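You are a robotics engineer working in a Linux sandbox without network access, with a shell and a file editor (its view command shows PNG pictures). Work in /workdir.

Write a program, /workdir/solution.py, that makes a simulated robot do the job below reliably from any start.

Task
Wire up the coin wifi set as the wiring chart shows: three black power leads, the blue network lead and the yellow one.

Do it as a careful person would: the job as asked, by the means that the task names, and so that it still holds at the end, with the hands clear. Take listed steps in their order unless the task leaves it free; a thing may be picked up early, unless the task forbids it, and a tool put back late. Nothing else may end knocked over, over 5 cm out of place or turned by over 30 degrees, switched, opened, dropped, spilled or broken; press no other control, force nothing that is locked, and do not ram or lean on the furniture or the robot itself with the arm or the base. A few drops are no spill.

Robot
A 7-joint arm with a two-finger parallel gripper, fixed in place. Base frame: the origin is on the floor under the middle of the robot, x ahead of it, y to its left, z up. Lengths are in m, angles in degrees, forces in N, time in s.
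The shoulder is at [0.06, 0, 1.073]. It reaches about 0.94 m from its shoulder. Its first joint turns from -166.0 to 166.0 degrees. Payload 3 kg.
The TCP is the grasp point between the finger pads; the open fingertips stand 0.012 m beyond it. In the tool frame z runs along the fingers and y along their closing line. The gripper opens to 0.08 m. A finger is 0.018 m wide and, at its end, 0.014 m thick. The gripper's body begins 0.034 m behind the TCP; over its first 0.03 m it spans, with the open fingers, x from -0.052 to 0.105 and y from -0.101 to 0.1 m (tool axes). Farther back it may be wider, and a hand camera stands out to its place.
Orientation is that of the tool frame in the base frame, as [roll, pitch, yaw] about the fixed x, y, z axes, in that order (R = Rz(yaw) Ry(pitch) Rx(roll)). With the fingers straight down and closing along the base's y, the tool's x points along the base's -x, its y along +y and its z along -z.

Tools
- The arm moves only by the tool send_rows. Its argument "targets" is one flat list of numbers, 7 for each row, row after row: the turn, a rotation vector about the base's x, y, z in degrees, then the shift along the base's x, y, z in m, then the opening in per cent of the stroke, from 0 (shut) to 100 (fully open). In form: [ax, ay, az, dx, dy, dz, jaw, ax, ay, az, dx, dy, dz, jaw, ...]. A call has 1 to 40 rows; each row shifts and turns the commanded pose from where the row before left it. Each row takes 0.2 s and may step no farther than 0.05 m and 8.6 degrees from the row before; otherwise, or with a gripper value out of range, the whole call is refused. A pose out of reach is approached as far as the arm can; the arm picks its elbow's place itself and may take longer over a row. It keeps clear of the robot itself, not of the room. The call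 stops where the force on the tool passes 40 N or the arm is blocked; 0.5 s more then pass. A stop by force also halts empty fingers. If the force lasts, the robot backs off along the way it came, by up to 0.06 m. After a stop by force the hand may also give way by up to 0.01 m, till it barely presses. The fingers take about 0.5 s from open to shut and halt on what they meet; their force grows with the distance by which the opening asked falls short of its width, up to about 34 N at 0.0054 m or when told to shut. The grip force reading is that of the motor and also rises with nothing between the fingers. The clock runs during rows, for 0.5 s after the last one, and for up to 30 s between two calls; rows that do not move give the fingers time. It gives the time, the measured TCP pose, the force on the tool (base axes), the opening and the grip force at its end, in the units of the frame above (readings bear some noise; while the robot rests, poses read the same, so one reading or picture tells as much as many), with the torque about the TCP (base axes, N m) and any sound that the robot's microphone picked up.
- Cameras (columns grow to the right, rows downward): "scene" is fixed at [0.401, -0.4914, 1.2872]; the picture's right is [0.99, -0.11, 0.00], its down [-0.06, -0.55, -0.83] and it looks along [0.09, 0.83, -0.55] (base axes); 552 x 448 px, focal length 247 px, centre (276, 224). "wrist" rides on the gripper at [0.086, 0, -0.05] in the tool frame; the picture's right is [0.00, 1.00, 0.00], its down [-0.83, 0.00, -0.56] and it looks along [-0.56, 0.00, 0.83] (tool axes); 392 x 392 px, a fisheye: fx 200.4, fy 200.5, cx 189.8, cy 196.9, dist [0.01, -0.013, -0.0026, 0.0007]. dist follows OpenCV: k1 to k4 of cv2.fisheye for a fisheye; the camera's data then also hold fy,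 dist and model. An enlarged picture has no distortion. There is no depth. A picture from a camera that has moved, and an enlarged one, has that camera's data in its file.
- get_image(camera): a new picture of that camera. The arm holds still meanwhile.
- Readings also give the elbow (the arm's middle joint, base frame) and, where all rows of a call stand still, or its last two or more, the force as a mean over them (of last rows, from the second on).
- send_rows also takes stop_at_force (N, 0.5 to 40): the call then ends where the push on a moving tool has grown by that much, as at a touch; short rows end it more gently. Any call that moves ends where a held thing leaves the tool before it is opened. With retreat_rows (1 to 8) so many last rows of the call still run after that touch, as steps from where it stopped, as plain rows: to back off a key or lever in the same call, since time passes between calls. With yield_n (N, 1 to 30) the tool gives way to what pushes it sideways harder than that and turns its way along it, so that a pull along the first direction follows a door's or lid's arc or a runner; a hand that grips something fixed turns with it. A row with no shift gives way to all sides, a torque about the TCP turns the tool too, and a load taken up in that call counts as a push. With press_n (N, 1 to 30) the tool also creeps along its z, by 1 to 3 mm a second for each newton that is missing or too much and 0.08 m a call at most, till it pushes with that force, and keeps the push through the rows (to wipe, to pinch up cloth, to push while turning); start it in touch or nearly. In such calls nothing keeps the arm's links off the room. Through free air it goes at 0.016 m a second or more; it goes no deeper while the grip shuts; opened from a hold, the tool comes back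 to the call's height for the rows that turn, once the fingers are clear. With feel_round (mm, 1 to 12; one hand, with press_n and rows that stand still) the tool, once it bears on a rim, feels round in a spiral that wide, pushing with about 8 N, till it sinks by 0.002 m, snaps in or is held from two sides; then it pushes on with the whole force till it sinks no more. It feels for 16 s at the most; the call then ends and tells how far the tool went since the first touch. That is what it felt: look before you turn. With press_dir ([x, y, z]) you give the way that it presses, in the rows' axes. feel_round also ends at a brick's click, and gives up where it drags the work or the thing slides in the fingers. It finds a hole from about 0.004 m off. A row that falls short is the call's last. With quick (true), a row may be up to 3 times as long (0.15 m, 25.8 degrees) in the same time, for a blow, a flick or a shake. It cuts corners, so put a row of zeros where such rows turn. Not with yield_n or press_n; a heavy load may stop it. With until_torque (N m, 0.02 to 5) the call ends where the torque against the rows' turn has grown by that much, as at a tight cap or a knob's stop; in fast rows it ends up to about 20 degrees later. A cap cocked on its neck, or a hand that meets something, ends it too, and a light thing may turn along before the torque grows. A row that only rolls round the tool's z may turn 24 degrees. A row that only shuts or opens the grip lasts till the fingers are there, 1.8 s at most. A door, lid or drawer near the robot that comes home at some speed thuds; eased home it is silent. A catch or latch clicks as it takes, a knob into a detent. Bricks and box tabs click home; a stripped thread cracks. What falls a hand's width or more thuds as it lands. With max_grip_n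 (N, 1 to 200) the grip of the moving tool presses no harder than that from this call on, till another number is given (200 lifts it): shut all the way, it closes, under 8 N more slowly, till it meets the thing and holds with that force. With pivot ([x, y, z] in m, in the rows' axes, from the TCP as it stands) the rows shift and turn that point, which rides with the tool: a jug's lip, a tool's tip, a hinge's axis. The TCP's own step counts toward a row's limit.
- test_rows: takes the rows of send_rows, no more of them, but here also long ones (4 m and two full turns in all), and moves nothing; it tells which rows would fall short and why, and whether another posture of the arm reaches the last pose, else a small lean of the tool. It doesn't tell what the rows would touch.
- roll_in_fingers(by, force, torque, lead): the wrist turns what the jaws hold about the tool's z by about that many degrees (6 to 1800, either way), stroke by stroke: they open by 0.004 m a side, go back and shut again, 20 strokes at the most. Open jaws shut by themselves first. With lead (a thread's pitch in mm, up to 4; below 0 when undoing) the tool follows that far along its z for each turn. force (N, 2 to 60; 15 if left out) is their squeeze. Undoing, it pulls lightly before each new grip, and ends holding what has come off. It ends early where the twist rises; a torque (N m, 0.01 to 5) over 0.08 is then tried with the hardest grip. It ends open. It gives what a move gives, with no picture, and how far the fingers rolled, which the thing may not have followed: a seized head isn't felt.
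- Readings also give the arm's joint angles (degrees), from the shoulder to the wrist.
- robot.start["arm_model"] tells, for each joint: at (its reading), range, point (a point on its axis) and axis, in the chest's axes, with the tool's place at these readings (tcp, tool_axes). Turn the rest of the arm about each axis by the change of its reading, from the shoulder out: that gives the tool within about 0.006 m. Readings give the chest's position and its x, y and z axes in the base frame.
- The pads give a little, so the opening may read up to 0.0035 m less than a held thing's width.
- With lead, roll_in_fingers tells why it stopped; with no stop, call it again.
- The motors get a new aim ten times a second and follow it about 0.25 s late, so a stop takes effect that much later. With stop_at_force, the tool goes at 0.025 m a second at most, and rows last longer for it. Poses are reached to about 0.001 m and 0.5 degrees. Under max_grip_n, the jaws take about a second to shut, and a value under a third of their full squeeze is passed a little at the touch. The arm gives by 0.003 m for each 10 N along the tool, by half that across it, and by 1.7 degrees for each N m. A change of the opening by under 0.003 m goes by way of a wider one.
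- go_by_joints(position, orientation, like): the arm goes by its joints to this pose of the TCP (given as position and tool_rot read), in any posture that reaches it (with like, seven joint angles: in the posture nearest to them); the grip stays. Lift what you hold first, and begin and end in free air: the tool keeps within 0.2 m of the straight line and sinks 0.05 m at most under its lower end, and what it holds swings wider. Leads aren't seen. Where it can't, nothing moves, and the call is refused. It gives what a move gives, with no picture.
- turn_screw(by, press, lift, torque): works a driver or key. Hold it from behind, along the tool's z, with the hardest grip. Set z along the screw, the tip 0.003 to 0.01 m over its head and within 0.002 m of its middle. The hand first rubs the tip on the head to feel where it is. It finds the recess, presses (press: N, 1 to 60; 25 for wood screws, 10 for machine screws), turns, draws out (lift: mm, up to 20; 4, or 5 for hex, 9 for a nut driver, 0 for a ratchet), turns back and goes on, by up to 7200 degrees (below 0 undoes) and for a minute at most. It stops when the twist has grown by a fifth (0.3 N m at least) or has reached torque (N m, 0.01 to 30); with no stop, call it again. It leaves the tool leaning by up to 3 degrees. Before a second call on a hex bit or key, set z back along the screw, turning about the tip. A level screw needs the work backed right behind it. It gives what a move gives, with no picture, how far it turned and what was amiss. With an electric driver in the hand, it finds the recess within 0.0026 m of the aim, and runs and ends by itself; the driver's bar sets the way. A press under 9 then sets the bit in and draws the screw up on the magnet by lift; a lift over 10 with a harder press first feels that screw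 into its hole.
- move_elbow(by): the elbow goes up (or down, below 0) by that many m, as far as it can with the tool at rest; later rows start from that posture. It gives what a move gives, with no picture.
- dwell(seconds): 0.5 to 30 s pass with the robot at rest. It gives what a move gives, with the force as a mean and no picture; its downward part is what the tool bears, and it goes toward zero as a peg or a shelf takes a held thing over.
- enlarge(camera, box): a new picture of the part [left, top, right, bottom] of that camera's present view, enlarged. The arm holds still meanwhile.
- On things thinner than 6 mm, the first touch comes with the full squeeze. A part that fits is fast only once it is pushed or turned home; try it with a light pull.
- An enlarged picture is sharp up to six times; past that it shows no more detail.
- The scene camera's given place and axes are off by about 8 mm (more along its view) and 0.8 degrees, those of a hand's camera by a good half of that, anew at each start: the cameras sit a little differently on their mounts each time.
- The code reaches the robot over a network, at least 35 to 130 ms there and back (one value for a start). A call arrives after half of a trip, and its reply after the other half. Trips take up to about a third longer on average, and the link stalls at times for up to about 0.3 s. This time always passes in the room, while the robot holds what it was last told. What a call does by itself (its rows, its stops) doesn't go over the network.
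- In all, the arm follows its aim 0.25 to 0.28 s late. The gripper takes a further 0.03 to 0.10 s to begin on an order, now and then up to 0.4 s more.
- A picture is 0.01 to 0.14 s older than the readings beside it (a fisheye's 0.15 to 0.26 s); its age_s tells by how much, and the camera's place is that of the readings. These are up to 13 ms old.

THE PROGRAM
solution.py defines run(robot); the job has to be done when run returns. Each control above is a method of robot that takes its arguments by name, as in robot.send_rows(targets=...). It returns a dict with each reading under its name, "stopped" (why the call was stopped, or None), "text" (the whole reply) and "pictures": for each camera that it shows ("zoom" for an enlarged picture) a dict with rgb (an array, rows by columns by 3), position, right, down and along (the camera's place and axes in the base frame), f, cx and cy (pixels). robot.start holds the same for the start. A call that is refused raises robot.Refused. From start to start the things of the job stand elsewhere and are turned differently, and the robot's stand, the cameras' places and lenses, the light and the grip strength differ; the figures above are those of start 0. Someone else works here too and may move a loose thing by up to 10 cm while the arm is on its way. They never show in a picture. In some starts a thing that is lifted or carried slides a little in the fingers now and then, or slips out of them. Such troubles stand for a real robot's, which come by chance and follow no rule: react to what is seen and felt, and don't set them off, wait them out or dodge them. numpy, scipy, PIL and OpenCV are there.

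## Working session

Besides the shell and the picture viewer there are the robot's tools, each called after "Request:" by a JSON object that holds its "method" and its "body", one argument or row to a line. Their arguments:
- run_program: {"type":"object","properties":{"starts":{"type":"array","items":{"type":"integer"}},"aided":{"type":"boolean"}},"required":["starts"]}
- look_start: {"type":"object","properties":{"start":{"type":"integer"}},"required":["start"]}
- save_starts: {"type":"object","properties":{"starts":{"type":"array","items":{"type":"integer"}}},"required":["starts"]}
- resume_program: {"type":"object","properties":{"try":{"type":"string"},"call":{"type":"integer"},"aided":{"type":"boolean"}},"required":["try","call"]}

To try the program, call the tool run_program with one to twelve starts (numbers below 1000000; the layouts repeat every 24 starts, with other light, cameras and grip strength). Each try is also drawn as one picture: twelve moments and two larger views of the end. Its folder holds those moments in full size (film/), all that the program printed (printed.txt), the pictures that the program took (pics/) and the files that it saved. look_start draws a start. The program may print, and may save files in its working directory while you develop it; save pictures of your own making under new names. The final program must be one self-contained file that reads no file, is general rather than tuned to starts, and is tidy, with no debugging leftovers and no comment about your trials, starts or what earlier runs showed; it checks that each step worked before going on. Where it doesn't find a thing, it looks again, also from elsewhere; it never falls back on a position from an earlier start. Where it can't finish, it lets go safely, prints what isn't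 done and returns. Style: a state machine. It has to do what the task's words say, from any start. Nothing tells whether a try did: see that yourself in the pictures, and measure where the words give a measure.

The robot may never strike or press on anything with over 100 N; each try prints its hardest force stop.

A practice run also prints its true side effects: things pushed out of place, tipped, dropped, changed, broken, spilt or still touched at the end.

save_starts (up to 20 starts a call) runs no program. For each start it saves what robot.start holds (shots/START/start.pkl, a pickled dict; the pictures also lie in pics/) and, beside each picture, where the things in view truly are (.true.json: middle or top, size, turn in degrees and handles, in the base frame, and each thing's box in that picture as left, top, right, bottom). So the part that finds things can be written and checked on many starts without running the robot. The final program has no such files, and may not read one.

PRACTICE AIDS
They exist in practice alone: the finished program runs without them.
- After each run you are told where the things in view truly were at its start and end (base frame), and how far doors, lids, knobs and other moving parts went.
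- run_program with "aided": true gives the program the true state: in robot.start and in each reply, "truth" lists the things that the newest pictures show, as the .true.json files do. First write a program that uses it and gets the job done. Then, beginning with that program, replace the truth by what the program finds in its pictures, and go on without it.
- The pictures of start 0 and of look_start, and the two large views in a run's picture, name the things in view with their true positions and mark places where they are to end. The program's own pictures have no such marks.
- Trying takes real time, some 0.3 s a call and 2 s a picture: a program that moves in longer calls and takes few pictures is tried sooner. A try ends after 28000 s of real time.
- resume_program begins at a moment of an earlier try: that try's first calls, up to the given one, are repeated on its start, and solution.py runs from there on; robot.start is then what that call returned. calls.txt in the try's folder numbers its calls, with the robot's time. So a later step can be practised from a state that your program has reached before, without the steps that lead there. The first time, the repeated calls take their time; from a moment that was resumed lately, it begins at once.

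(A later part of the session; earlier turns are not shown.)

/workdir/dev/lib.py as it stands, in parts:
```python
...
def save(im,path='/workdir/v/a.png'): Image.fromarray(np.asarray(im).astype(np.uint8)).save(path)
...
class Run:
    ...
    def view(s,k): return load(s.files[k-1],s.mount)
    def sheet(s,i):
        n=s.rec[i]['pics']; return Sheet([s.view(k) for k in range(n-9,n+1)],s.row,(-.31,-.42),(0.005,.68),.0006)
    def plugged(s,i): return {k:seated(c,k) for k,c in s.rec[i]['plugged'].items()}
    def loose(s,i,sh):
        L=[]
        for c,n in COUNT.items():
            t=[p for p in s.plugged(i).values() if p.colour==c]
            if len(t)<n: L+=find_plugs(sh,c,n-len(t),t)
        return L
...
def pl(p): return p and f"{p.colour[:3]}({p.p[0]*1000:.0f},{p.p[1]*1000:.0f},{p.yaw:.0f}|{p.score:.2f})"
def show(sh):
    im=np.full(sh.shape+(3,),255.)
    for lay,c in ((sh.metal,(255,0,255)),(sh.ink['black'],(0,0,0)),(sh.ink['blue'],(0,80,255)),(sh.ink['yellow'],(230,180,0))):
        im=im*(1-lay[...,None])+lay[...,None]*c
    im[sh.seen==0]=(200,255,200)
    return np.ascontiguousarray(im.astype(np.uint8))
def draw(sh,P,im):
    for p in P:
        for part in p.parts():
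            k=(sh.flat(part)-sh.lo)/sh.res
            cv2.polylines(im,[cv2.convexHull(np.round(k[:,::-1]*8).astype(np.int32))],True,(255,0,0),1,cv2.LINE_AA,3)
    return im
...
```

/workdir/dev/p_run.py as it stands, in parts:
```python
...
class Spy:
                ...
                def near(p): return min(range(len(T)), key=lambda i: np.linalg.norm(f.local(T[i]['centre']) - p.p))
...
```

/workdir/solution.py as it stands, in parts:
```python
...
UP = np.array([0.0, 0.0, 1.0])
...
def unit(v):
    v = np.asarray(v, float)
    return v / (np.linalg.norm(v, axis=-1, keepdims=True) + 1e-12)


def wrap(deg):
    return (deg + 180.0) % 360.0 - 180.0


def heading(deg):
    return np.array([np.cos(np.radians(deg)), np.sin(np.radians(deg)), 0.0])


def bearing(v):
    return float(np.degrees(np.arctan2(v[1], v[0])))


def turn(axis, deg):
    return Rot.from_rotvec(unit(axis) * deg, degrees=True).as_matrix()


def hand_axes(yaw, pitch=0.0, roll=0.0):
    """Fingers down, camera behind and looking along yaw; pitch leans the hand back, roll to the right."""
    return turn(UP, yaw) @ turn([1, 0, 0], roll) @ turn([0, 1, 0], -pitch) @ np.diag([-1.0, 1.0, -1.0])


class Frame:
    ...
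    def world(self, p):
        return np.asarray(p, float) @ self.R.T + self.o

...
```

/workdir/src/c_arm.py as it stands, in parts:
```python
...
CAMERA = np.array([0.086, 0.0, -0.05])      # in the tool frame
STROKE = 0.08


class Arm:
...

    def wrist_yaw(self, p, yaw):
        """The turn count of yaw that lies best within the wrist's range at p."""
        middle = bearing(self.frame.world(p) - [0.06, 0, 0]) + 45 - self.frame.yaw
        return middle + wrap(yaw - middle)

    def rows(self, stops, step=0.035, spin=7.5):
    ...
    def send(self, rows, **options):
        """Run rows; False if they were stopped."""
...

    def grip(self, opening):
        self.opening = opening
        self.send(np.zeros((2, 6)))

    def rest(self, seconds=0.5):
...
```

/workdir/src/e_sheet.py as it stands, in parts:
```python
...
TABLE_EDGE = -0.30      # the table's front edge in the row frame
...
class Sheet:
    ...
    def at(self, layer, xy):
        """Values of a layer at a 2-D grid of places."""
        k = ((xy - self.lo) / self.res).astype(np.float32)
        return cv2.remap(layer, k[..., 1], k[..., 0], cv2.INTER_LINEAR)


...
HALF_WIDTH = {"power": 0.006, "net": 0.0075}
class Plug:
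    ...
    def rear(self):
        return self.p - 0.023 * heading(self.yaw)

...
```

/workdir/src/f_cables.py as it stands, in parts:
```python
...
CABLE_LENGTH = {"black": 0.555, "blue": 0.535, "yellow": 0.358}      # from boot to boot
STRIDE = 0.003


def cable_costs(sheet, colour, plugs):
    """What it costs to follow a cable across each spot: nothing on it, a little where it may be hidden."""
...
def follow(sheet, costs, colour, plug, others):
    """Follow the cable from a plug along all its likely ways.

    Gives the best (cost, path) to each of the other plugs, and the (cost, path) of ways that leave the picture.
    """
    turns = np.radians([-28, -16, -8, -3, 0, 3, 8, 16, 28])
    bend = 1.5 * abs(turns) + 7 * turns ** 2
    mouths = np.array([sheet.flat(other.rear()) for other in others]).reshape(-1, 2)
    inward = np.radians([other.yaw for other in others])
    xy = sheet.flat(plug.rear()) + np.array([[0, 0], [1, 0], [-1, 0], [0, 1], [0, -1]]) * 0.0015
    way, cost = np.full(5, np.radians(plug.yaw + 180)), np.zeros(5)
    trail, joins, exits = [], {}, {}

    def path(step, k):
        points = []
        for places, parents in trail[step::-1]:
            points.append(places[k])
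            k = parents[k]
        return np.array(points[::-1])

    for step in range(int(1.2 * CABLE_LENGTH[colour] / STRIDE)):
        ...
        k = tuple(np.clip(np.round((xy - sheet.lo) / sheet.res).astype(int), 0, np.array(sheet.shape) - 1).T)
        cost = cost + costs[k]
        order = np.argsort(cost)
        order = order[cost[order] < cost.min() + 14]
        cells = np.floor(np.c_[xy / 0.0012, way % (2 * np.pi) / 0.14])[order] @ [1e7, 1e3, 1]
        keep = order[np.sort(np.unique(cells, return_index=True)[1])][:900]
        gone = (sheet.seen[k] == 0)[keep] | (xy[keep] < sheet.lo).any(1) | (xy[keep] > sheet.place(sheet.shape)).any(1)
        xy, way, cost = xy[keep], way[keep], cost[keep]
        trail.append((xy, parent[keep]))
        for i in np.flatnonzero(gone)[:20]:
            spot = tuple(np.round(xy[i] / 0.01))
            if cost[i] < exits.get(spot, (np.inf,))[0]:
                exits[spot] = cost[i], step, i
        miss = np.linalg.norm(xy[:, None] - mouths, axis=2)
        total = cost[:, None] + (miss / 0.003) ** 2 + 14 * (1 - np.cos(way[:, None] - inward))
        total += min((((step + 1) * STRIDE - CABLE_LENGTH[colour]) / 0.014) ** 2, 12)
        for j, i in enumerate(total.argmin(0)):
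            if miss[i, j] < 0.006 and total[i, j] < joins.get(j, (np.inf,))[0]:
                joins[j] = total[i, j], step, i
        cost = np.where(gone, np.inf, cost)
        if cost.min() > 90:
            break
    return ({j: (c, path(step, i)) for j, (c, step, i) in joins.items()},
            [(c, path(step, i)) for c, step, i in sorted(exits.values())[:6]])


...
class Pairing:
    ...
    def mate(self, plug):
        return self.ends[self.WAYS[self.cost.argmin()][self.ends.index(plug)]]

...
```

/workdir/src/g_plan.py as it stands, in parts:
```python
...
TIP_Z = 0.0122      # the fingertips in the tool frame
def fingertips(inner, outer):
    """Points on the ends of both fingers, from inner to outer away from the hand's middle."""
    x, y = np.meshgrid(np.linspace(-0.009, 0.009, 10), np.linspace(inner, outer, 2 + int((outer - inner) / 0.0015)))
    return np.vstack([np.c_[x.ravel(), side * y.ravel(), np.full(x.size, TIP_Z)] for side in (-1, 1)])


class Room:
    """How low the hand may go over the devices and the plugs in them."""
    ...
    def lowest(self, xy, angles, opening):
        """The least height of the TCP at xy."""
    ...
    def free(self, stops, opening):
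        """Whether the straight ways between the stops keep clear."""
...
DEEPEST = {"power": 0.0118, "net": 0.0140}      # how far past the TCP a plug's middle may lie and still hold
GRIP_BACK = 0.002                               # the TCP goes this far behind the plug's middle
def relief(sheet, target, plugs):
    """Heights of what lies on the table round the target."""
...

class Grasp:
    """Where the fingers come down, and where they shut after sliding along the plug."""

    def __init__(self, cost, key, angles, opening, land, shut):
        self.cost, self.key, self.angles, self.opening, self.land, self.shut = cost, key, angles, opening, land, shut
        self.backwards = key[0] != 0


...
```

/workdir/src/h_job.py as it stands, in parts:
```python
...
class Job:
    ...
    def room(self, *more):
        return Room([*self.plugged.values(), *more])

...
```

View /workdir/v/a.png

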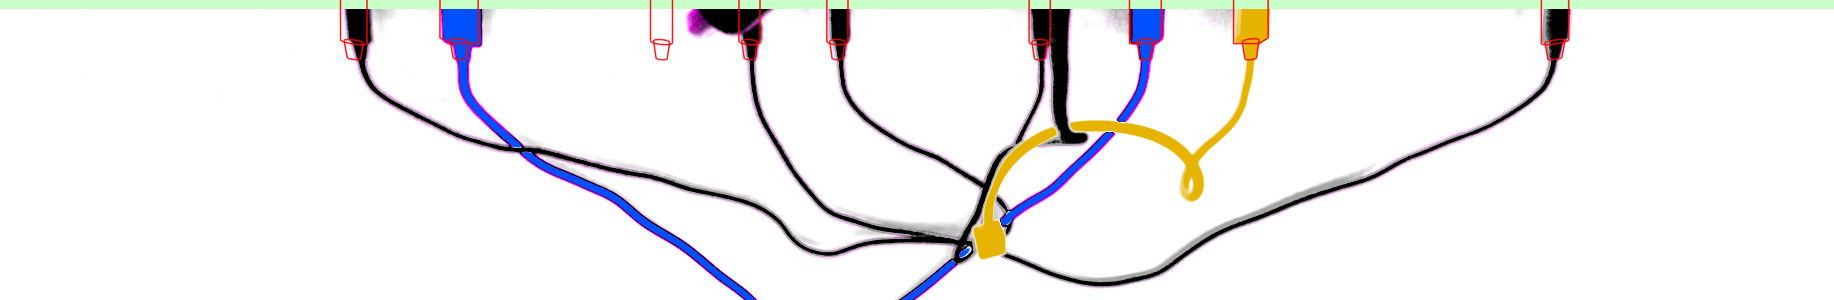

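```bash
cd /workdir && mkdir -p old && cp -r src old/src_a && python3 - <<'E'
import re
f='src/f_cables.py'; s=open(f).read()
s=s.replace('''    Gives the best (cost, path) to each of the other plugs, and the (cost, path) of ways that leave the picture.
''','''    Gives the best (cost, path) to each of the other plugs, the (cost, path) of ways that leave the picture,
    and the path as far as the cable shows clearly.
''')
s=s.replace("    trail, joins, exits = [], {}, {}\n","    trail, joins, exits, clearest = [], {}, {}, (np.inf,)\n")
s=s.replace('''        trail.append((xy, parent[keep]))
''','''        trail.append((xy, parent[keep]))
        if step * STRIDE < CABLE_LENGTH[colour]:
            clearest = min(clearest, (cost[0] - 0.4 * step, step, 0))
''')
s=s.replace('''            [(c, path(step, i)) for c, step, i in sorted(exits.values())[:6]])
''','''            [(c, path(step, i)) for c, step, i in sorted(exits.values())[:6]], path(*clearest[1:]))


def course(sheet, plug, mate, plugs):
    """Points along a lead from a plug's tip on. Where that plug wasn't found, the lead is followed from its mate."""
    start = plug or mate
    joins, _, path = follow(sheet, cable_costs(sheet, start.colour, plugs), start.colour, start, [mate] if plug and mate else [])
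    if joins and joins[0][0] < 45:
        path = joins[0][1]
    if plug:
        way, unseen = heading(plug.yaw)[:2], 0.0
    else:
        path = path[::-1]
        way, unseen = unit(path[0] - path[:6][-1]), CABLE_LENGTH[mate.colour] - len(path) * STRIDE
    return np.vstack([path[0] + np.arange(PLUG_LENGTH + unseen, 0, -STRIDE)[:, None] * way, path])
''')
s=s.replace("STRIDE = 0.003\n","PLUG_LENGTH = 0.048\nSTRIDE = 0.003\n")
open(f,'w').write(s)

f='src/c_arm.py'; s=open(f).read()
s=s.replace('''    def wrist_yaw(self, p, yaw):
        """The turn count of yaw that lies best within the wrist's range at p."""
        middle = bearing(self.frame.world(p) - [0.06, 0, 0]) + 45 - self.frame.yaw
        return middle + wrap(yaw - middle)
''','''    def wrist_middle(self, p):
        """The yaw at which the wrist stands in the middle of its range with the hand at p."""
        return bearing(self.frame.world([p[0], p[1], 0]) - SHOULDER) + 45 - self.frame.yaw

    def wrist_yaw(self, p, yaw):
        """The turn count of yaw that lies best within the wrist's range at p."""
        return self.wrist_middle(p) + wrap(yaw - self.wrist_middle(p))

    def can_face(self, p, yaw):
        return abs(wrap(yaw - self.wrist_middle(p))) < WRIST_RANGE
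''')
s=s.replace("STROKE = 0.08\n","SHOULDER = np.array([0.06, 0.0, 1.073])\nWRIST_RANGE = 156\nSTROKE = 0.08\n")
s=s.replace('''    def grip(self, opening):
        self.opening = opening
        self.send(np.zeros((2, 6)))
''','''    def grip(self, opening, force=200):
        self.opening = opening
        self.send(np.zeros((2, 6)), max_grip_n=force)
''')
open(f,'w').write(s)

f='src/g_plan.py'; s=open(f).read()
a=s.index('class Grasp:')
s=s[:a]+'''def highest(sheet, heights, xy, points):
    """The least height of the TCP at xy that keeps these points of the fingers off the things below."""
    return float((sheet.at(heights, (xy[:2] + points[:, :2])[None])[0].clip(0.0008) + 0.0002 - points[:, 2]).max())


def lies_across(sheet, heights, plug):
    """Whether a cable comes up to the plug's body or tip from both sides."""
    u, v = np.meshgrid(np.arange(-0.012, 0.024, 0.001), HALF_WIDTH[plug.kind] + np.array([0.002, 0.0035]))
    sides = (plug.p[:2] + np.dstack([u, side * v]) @ turn(UP, plug.yaw)[:2, :2].T for side in (-1, 1))
    return all(sheet.at(heights, side).max() > 0.003 for side in sides)


class Grasp:
    """A pose at which the fingers shut; the cost tells how doubtful that is."""

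    def __init__(self, cost, p, angles, opening, backwards=False, goal=None):
        self.cost, self.p, self.angles, self.opening = cost, p, np.array(angles, float), opening
        self.backwards, self.goal = backwards, goal


def plan_grasp(sheet, heights, room, arm, plug):
    """The safest grasp of a plug, or None."""
    half, best = HALF_WIDTH[plug.kind], None
    rolls = (0, 4, -4, 8, -8, 12, -12) + ((17, -17) if plug.kind == "net" else ())
    covered = lies_across(sheet, heights, plug)
    for flip, roll, play, shift in itertools.product((0, 180), rolls, (0.004, 0.0025), (0, 0.003, -0.004)):
        cost = 8 * covered + flip / 45 + abs(roll) / 6 + 0.7 * (play < 0.003) + 60 * abs(shift)
        if best and cost >= best.cost or not arm.can_face(plug.p, plug.yaw + flip):
            continue
        angles, opening = (plug.yaw + flip, 0, roll), 2 * (half + play)
        R = hand_axes(*angles)
        p = plug.p + (shift - GRIP_BACK) * heading(plug.yaw) - 0.010 * R[:, 2]
        tips, top = fingertips(opening / 2, opening / 2 + 0.0135) @ R.T, plug.p[2] - DEEPEST[plug.kind] * R[2, 2]
        z = highest(sheet, heights, p, tips)
        if z <= top:
            z = max(z, room.lowest(p, angles, opening))
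        if z <= top:
            cost += 400 * (z - 0.013) + 1.0 * occupied(sheet, heights, p, tips)
            cost += 8 * occupied(sheet, heights, p, fingertips(half + 0.002, opening / 2) @ R.T)
            if not best or cost < best.cost:
                best = Grasp(cost, np.r_[p[:2], z], angles, opening, backwards=flip > 0)
    return best


def clearance(sheet, heights):
    """How far each spot on the sheet is from the nearest thing."""
    return cv2.distanceTransform(((heights < 0.001) & (sheet.seen > 0)).view(np.uint8), cv2.DIST_L2, 3) * sheet.res


def open_places(near, span):
    """Places on the table that are well out from the devices."""
    x, y = np.meshgrid(np.arange(-0.28, -0.105, 0.01), np.arange(-0.34, 0.6, 0.01))
    return np.c_[x.ravel(), y.ravel()][abs(y.ravel() - near[1]) < span]


def crowding(sheet, space, places):
    """How awkward it is to take a plug from these places."""
    x = places[..., 0]
    return 100 * np.maximum(0.03 - sheet.at(space, places), 0) + 60 * np.maximum(np.maximum(x + 0.12, -0.255 - x), 0)


def free_spot(sheet, heights, near, anchor, reach):
    """An empty place close to near and within reach of the anchor."""
    spots = open_places(near, 0.4)
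    cost = 12 * np.linalg.norm(spots - near[:2], axis=1) + crowding(sheet, clearance(sheet, heights), spots[None])[0]
    if anchor:
        cost += 100 * np.maximum(np.linalg.norm(spots - anchor.p[:2], axis=1) - reach, 0)
    return spots[cost.argmin()]


def dragged(chain, shifts):
    """Where a chain of points lies after its first point has been drawn along each of the shifts."""
    links, nodes = np.linalg.norm(np.diff(chain, axis=0), axis=1), np.repeat(chain[:, None], len(shifts), axis=1)
    for _ in range(20):
        nodes[0] += shifts / 20
        for k, link in enumerate(links):
            d = nodes[k + 1] - nodes[k]
            nodes[k + 1] = nodes[k] + d * np.minimum(1, link / (np.linalg.norm(d, axis=1, keepdims=True) + 1e-9))
    return nodes


def plan_tug(sheet, heights, room, arm, line, colour, anchor, tried):
    """Where to pinch a lead, given from its plug's tip on, and where to draw it so that the plug comes to lie free."""
    others = heights.copy()
    for part, width in ((line, 0.008), (line[:int(PLUG_LENGTH / STRIDE)], 0.018)):
        cv2.polylines(others, [np.round((part - sheet.lo) / sheet.res).astype(np.int32)[:, ::-1].copy()], False, 0, int(width / sheet.res))
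    space, opening, best, last = clearance(sheet, others), 0.014, None, -99
    for k in range(int((PLUG_LENGTH + 0.018) / STRIDE), len(line) - 4):
        xy, yaw, length = line[k], bearing(line[k - 3] - line[k + 3]), k * STRIDE - PLUG_LENGTH
        cost = 4 + 8 * length + 3 * sum(np.linalg.norm(xy - old) < 0.02 for old in tried)
        slack = CABLE_LENGTH[colour] - length
        if k < last + 8 or best and cost >= best.cost or anchor and slack < 0.12:
            continue
        if sheet.at(sheet.ink[colour], line[None, k - 3:k + 4]).min() < 0.5 or xy[0] < TABLE_EDGE + 0.012:
            continue
        if occupied(sheet, heights, xy, 1.2 * fingertips(0.005, 0.019) @ hand_axes(yaw).T):
            continue
        yaws = [a for a in (yaw, yaw + 180) if arm.can_face(xy, a) and room.lowest(xy, (a, 0, 0), opening) < TIP_Z]
        if not yaws:
            continue
        last, shifts = k, open_places(xy, 0.35) - xy
        shifts = shifts[unit(shifts) @ heading(yaw)[:2] < 0.2]
        if len(shifts):
            ends = dragged(line[:k - 6][::5][::-1], shifts)[-3:]
            total = cost + crowding(sheet, space, ends).max(0) + 3 * np.linalg.norm(shifts, axis=1)
            total += 100 * np.maximum(0.04 - np.linalg.norm(ends[-1] - line[0], axis=1), 0)
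            if anchor:
                total += 100 * np.maximum(np.linalg.norm(xy + shifts - anchor.rear()[:2], axis=1) - slack + 0.05, 0)
            if not best or total.min() < best.cost:
                way = min(yaws, key=lambda a: abs(wrap(a - arm.wrist_middle(xy))))
                best = Grasp(total.min(), np.r_[xy, TIP_Z], (way, 0, 0), opening, goal=xy + shifts[total.argmin()])
    return best
'''
s=s.replace('''def lies_across(''','''def occupied(sheet, heights, xy, points):
    return sheet.at(heights, (xy[:2] + points[:, :2])[None]).max() > 0.003


def lies_across(''')
open(f,'w').write(s)
E
cat > dev/t19.py <<'E'
exec(open('/workdir/dev/lib.py').read())
class FakeArm(Arm):
    def __init__(s,row): s.frame=row
def drawline(sh,im,line,c):
    cv2.polylines(im,[np.round((line-sh.lo)/sh.res).astype(np.int32)[:,::-1].copy()],False,c,1,cv2.LINE_AA)
def study(sh,row,L,P,which=None):
    arm=FakeArm(row); room=Room(P.values()); plugs=L+list(P.values()); im=draw(sh,L,show(sh))
    for p in L:
        H=relief(sh,p,plugs); t=time.time(); g=plan_grasp(sh,H,room,arm,p); t1=time.time()
        msg=f'{pl(p)} grasp '+(f'{g.cost:.1f} roll {g.angles[2]} back {g.backwards} z {g.p[2]*1000:.1f}' if g else 'none')
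        if not g or g.cost>4:
            same=[q for q in plugs if q.colour==p.colour and q is not p]
            if p.colour=='black':
                j=follow(sh,cable_costs(sh,'black',plugs),'black',p,same)[0]; m=same[min(j,key=lambda k:j[k][0])] if j else None
            else: m=same[0] if same else None
            line=course(sh,p,m,plugs); u=plan_tug(sh,H,room,arm,line,p.colour,m if m in P.values() else None,[])
            drawline(sh,im,line,(0,200,0))
            if u:
                msg+=f' tug {u.cost:.1f} at {u.p[:2]*1000} to {u.goal*1000}'; drawline(sh,im,np.array([u.p[:2],u.goal]),(255,0,0))
                k=np.linalg.norm(line-u.p[:2],axis=1).argmin(); drawline(sh,im,dragged(line[:k-6][::5][::-1],(u.goal-u.p[:2])[None])[:,0],(255,0,255))
                for q in fingertips(.007,.021)@hand_axes(*u.angles).T+u.p: cv2.circle(im,tuple(int(v) for v in ((q[:2]-sh.lo)/sh.res)[::-1]),0,(255,0,0))
            else: msg+=' no tug'
        print(msg,f'{t1-t:.1f}s {time.time()-t1:.1f}s')
    return im[::-1,::-1]
if __name__=='__main__':
    r=Run(sys.argv[1]); ims=[]
    for c in sys.argv[2:]:
        i=[k for k,x in enumerate(r.rec) if x['call']==int(c)][0]; sh=r.sheet(i); print('--',c)
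        ims.append(study(sh,r.row,r.loose(i,sh),r.plugged(i))[:,150:-250])
    save(np.vstack(ims))
E
python3 dev/t19.py 011 152 224 369; cat dev/t9.py | head -30
```

```text
-- 152
bla(-119,106,64|0.71) grasp 3.4 roll 0.0 back False z 16.6 0.0s 0.0s
bla(-237,124,-118|0.66) grasp 4.1 roll 0.0 back True z 13.2 tug 4.3 at [-210.5968  154.6179] to [-190.  190.] 0.0s 1.2s
bla(-90,99,74|0.65) grasp none tug 4.7 at [-106.2097   42.2431] to [-240.   70.] 0.0s 1.1s
bla(-86,143,-79|0.64) grasp none tug 5.0 at [-76.9627 216.5618] to [-190.  370.] 0.0s 1.1s
blu(-129,266,-94|0.88) grasp 14.4 roll 0.0 back True z 16.6 tug 4.4 at [-126.3384  321.4336] to [-180.  360.] 0.0s 0.5s
blu(-111,152,-51|0.49) grasp none tug 4.4 at [-138.1614  186.2435] to [-200.  240.] 0.0s 0.5s
yel(-56,-16,103|0.87) grasp 2.8 roll -8.0 back False z 16.6 0.0s 0.0s
yel(-95,-25,103|0.85) grasp 1.7 roll -4.0 back False z 15.5 0.0s 0.0s
-- 224
bla(-86,141,-77|0.68) grasp none tug 5.7 at [-72.8326 231.3247] to [-120.  530.] 0.0s 1.4s
bla(-253,176,-110|0.58) grasp 4.1 roll 0.0 back True z 13.2 tug 4.3 at [-232.8875  210.3161] to [-220.  250.] 0.0s 1.2s
blu(-110,158,-67|0.99) grasp none tug 5.1 at [-163.4663  251.6141] to [-260.  350.] 0.0s 0.7s
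blu(-129,266,-94|0.89) grasp 14.4 roll 0.0 back True z 16.6 tug 4.4 at [-126.5309  322.9729] to [-180.  360.] 0.1s 0.7s
yel(-56,-16,103|0.88) grasp 2.8 roll -8.0 back False z 16.6 0.0s 0.0s
-- 369
blu(-84,282,4|0.75) grasp 18.4 roll 0.0 back False z 16.6 tug 4.4 at [-128.9068  279.6041] to [-180.  340.] 0.1s 0.6s
yel(-140,-40,120|0.85) grasp 2.4 roll 0.0 back False z 16.6 0.0s 0.0s
yel(-97,-25,91|0.85) grasp 3.8 roll -4.0 back False z 18.3 0.0s 0.0s
exec(open('/workdir/dev/lib.py').read())
def scan(path):
    w,P,o,yaw,m,T=pickle.load(open(path,'rb')); row=Frame(o,yaw)
    return Sheet([View(p,m) for p in P],row,(-.31,-.42),(0,.68),.0006),row,m,T
def show(sh):
    im=np.full(sh.shape+(3,),255.)
    for lay,c in ((sh.metal,(255,0,255)),(sh.ink['black'],(0,0,0)),(sh.ink['blue'],(0,80,255)),(sh.ink['yellow'],(230,180,0))):
        im=im*(1-lay[...,None])+lay[...,None]*c
    im[~sh.seen]=(200,255,200)
    return np.ascontiguousarray(im.astype(np.uint8))
if __name__=='__main__':
    ims=[];hv=[]
    for s in (24,34,46):
        t=time.time(); sh,row,m,T=scan(f'runs/009_start{s}/scan.pkl'); print(time.time()-t)
        ims.append(show(sh)[:,200:1700])
    for s in (24,34,46,27):
        sh,row,m,T=scan(f'runs/009_start{s}/scan.pkl')
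        for w,z,t in pickle.load(open(f'runs/009_start{s}/hover.pkl','rb')):
            c=row.local(t['centre'])[:2]
            hv.append(show(Sheet([View(z,m)],row,c-.045,c+.045,.0003))[:300,:300])
    save(np.vstack(ims)); save(tile(hv,5),'v/b.png')
```

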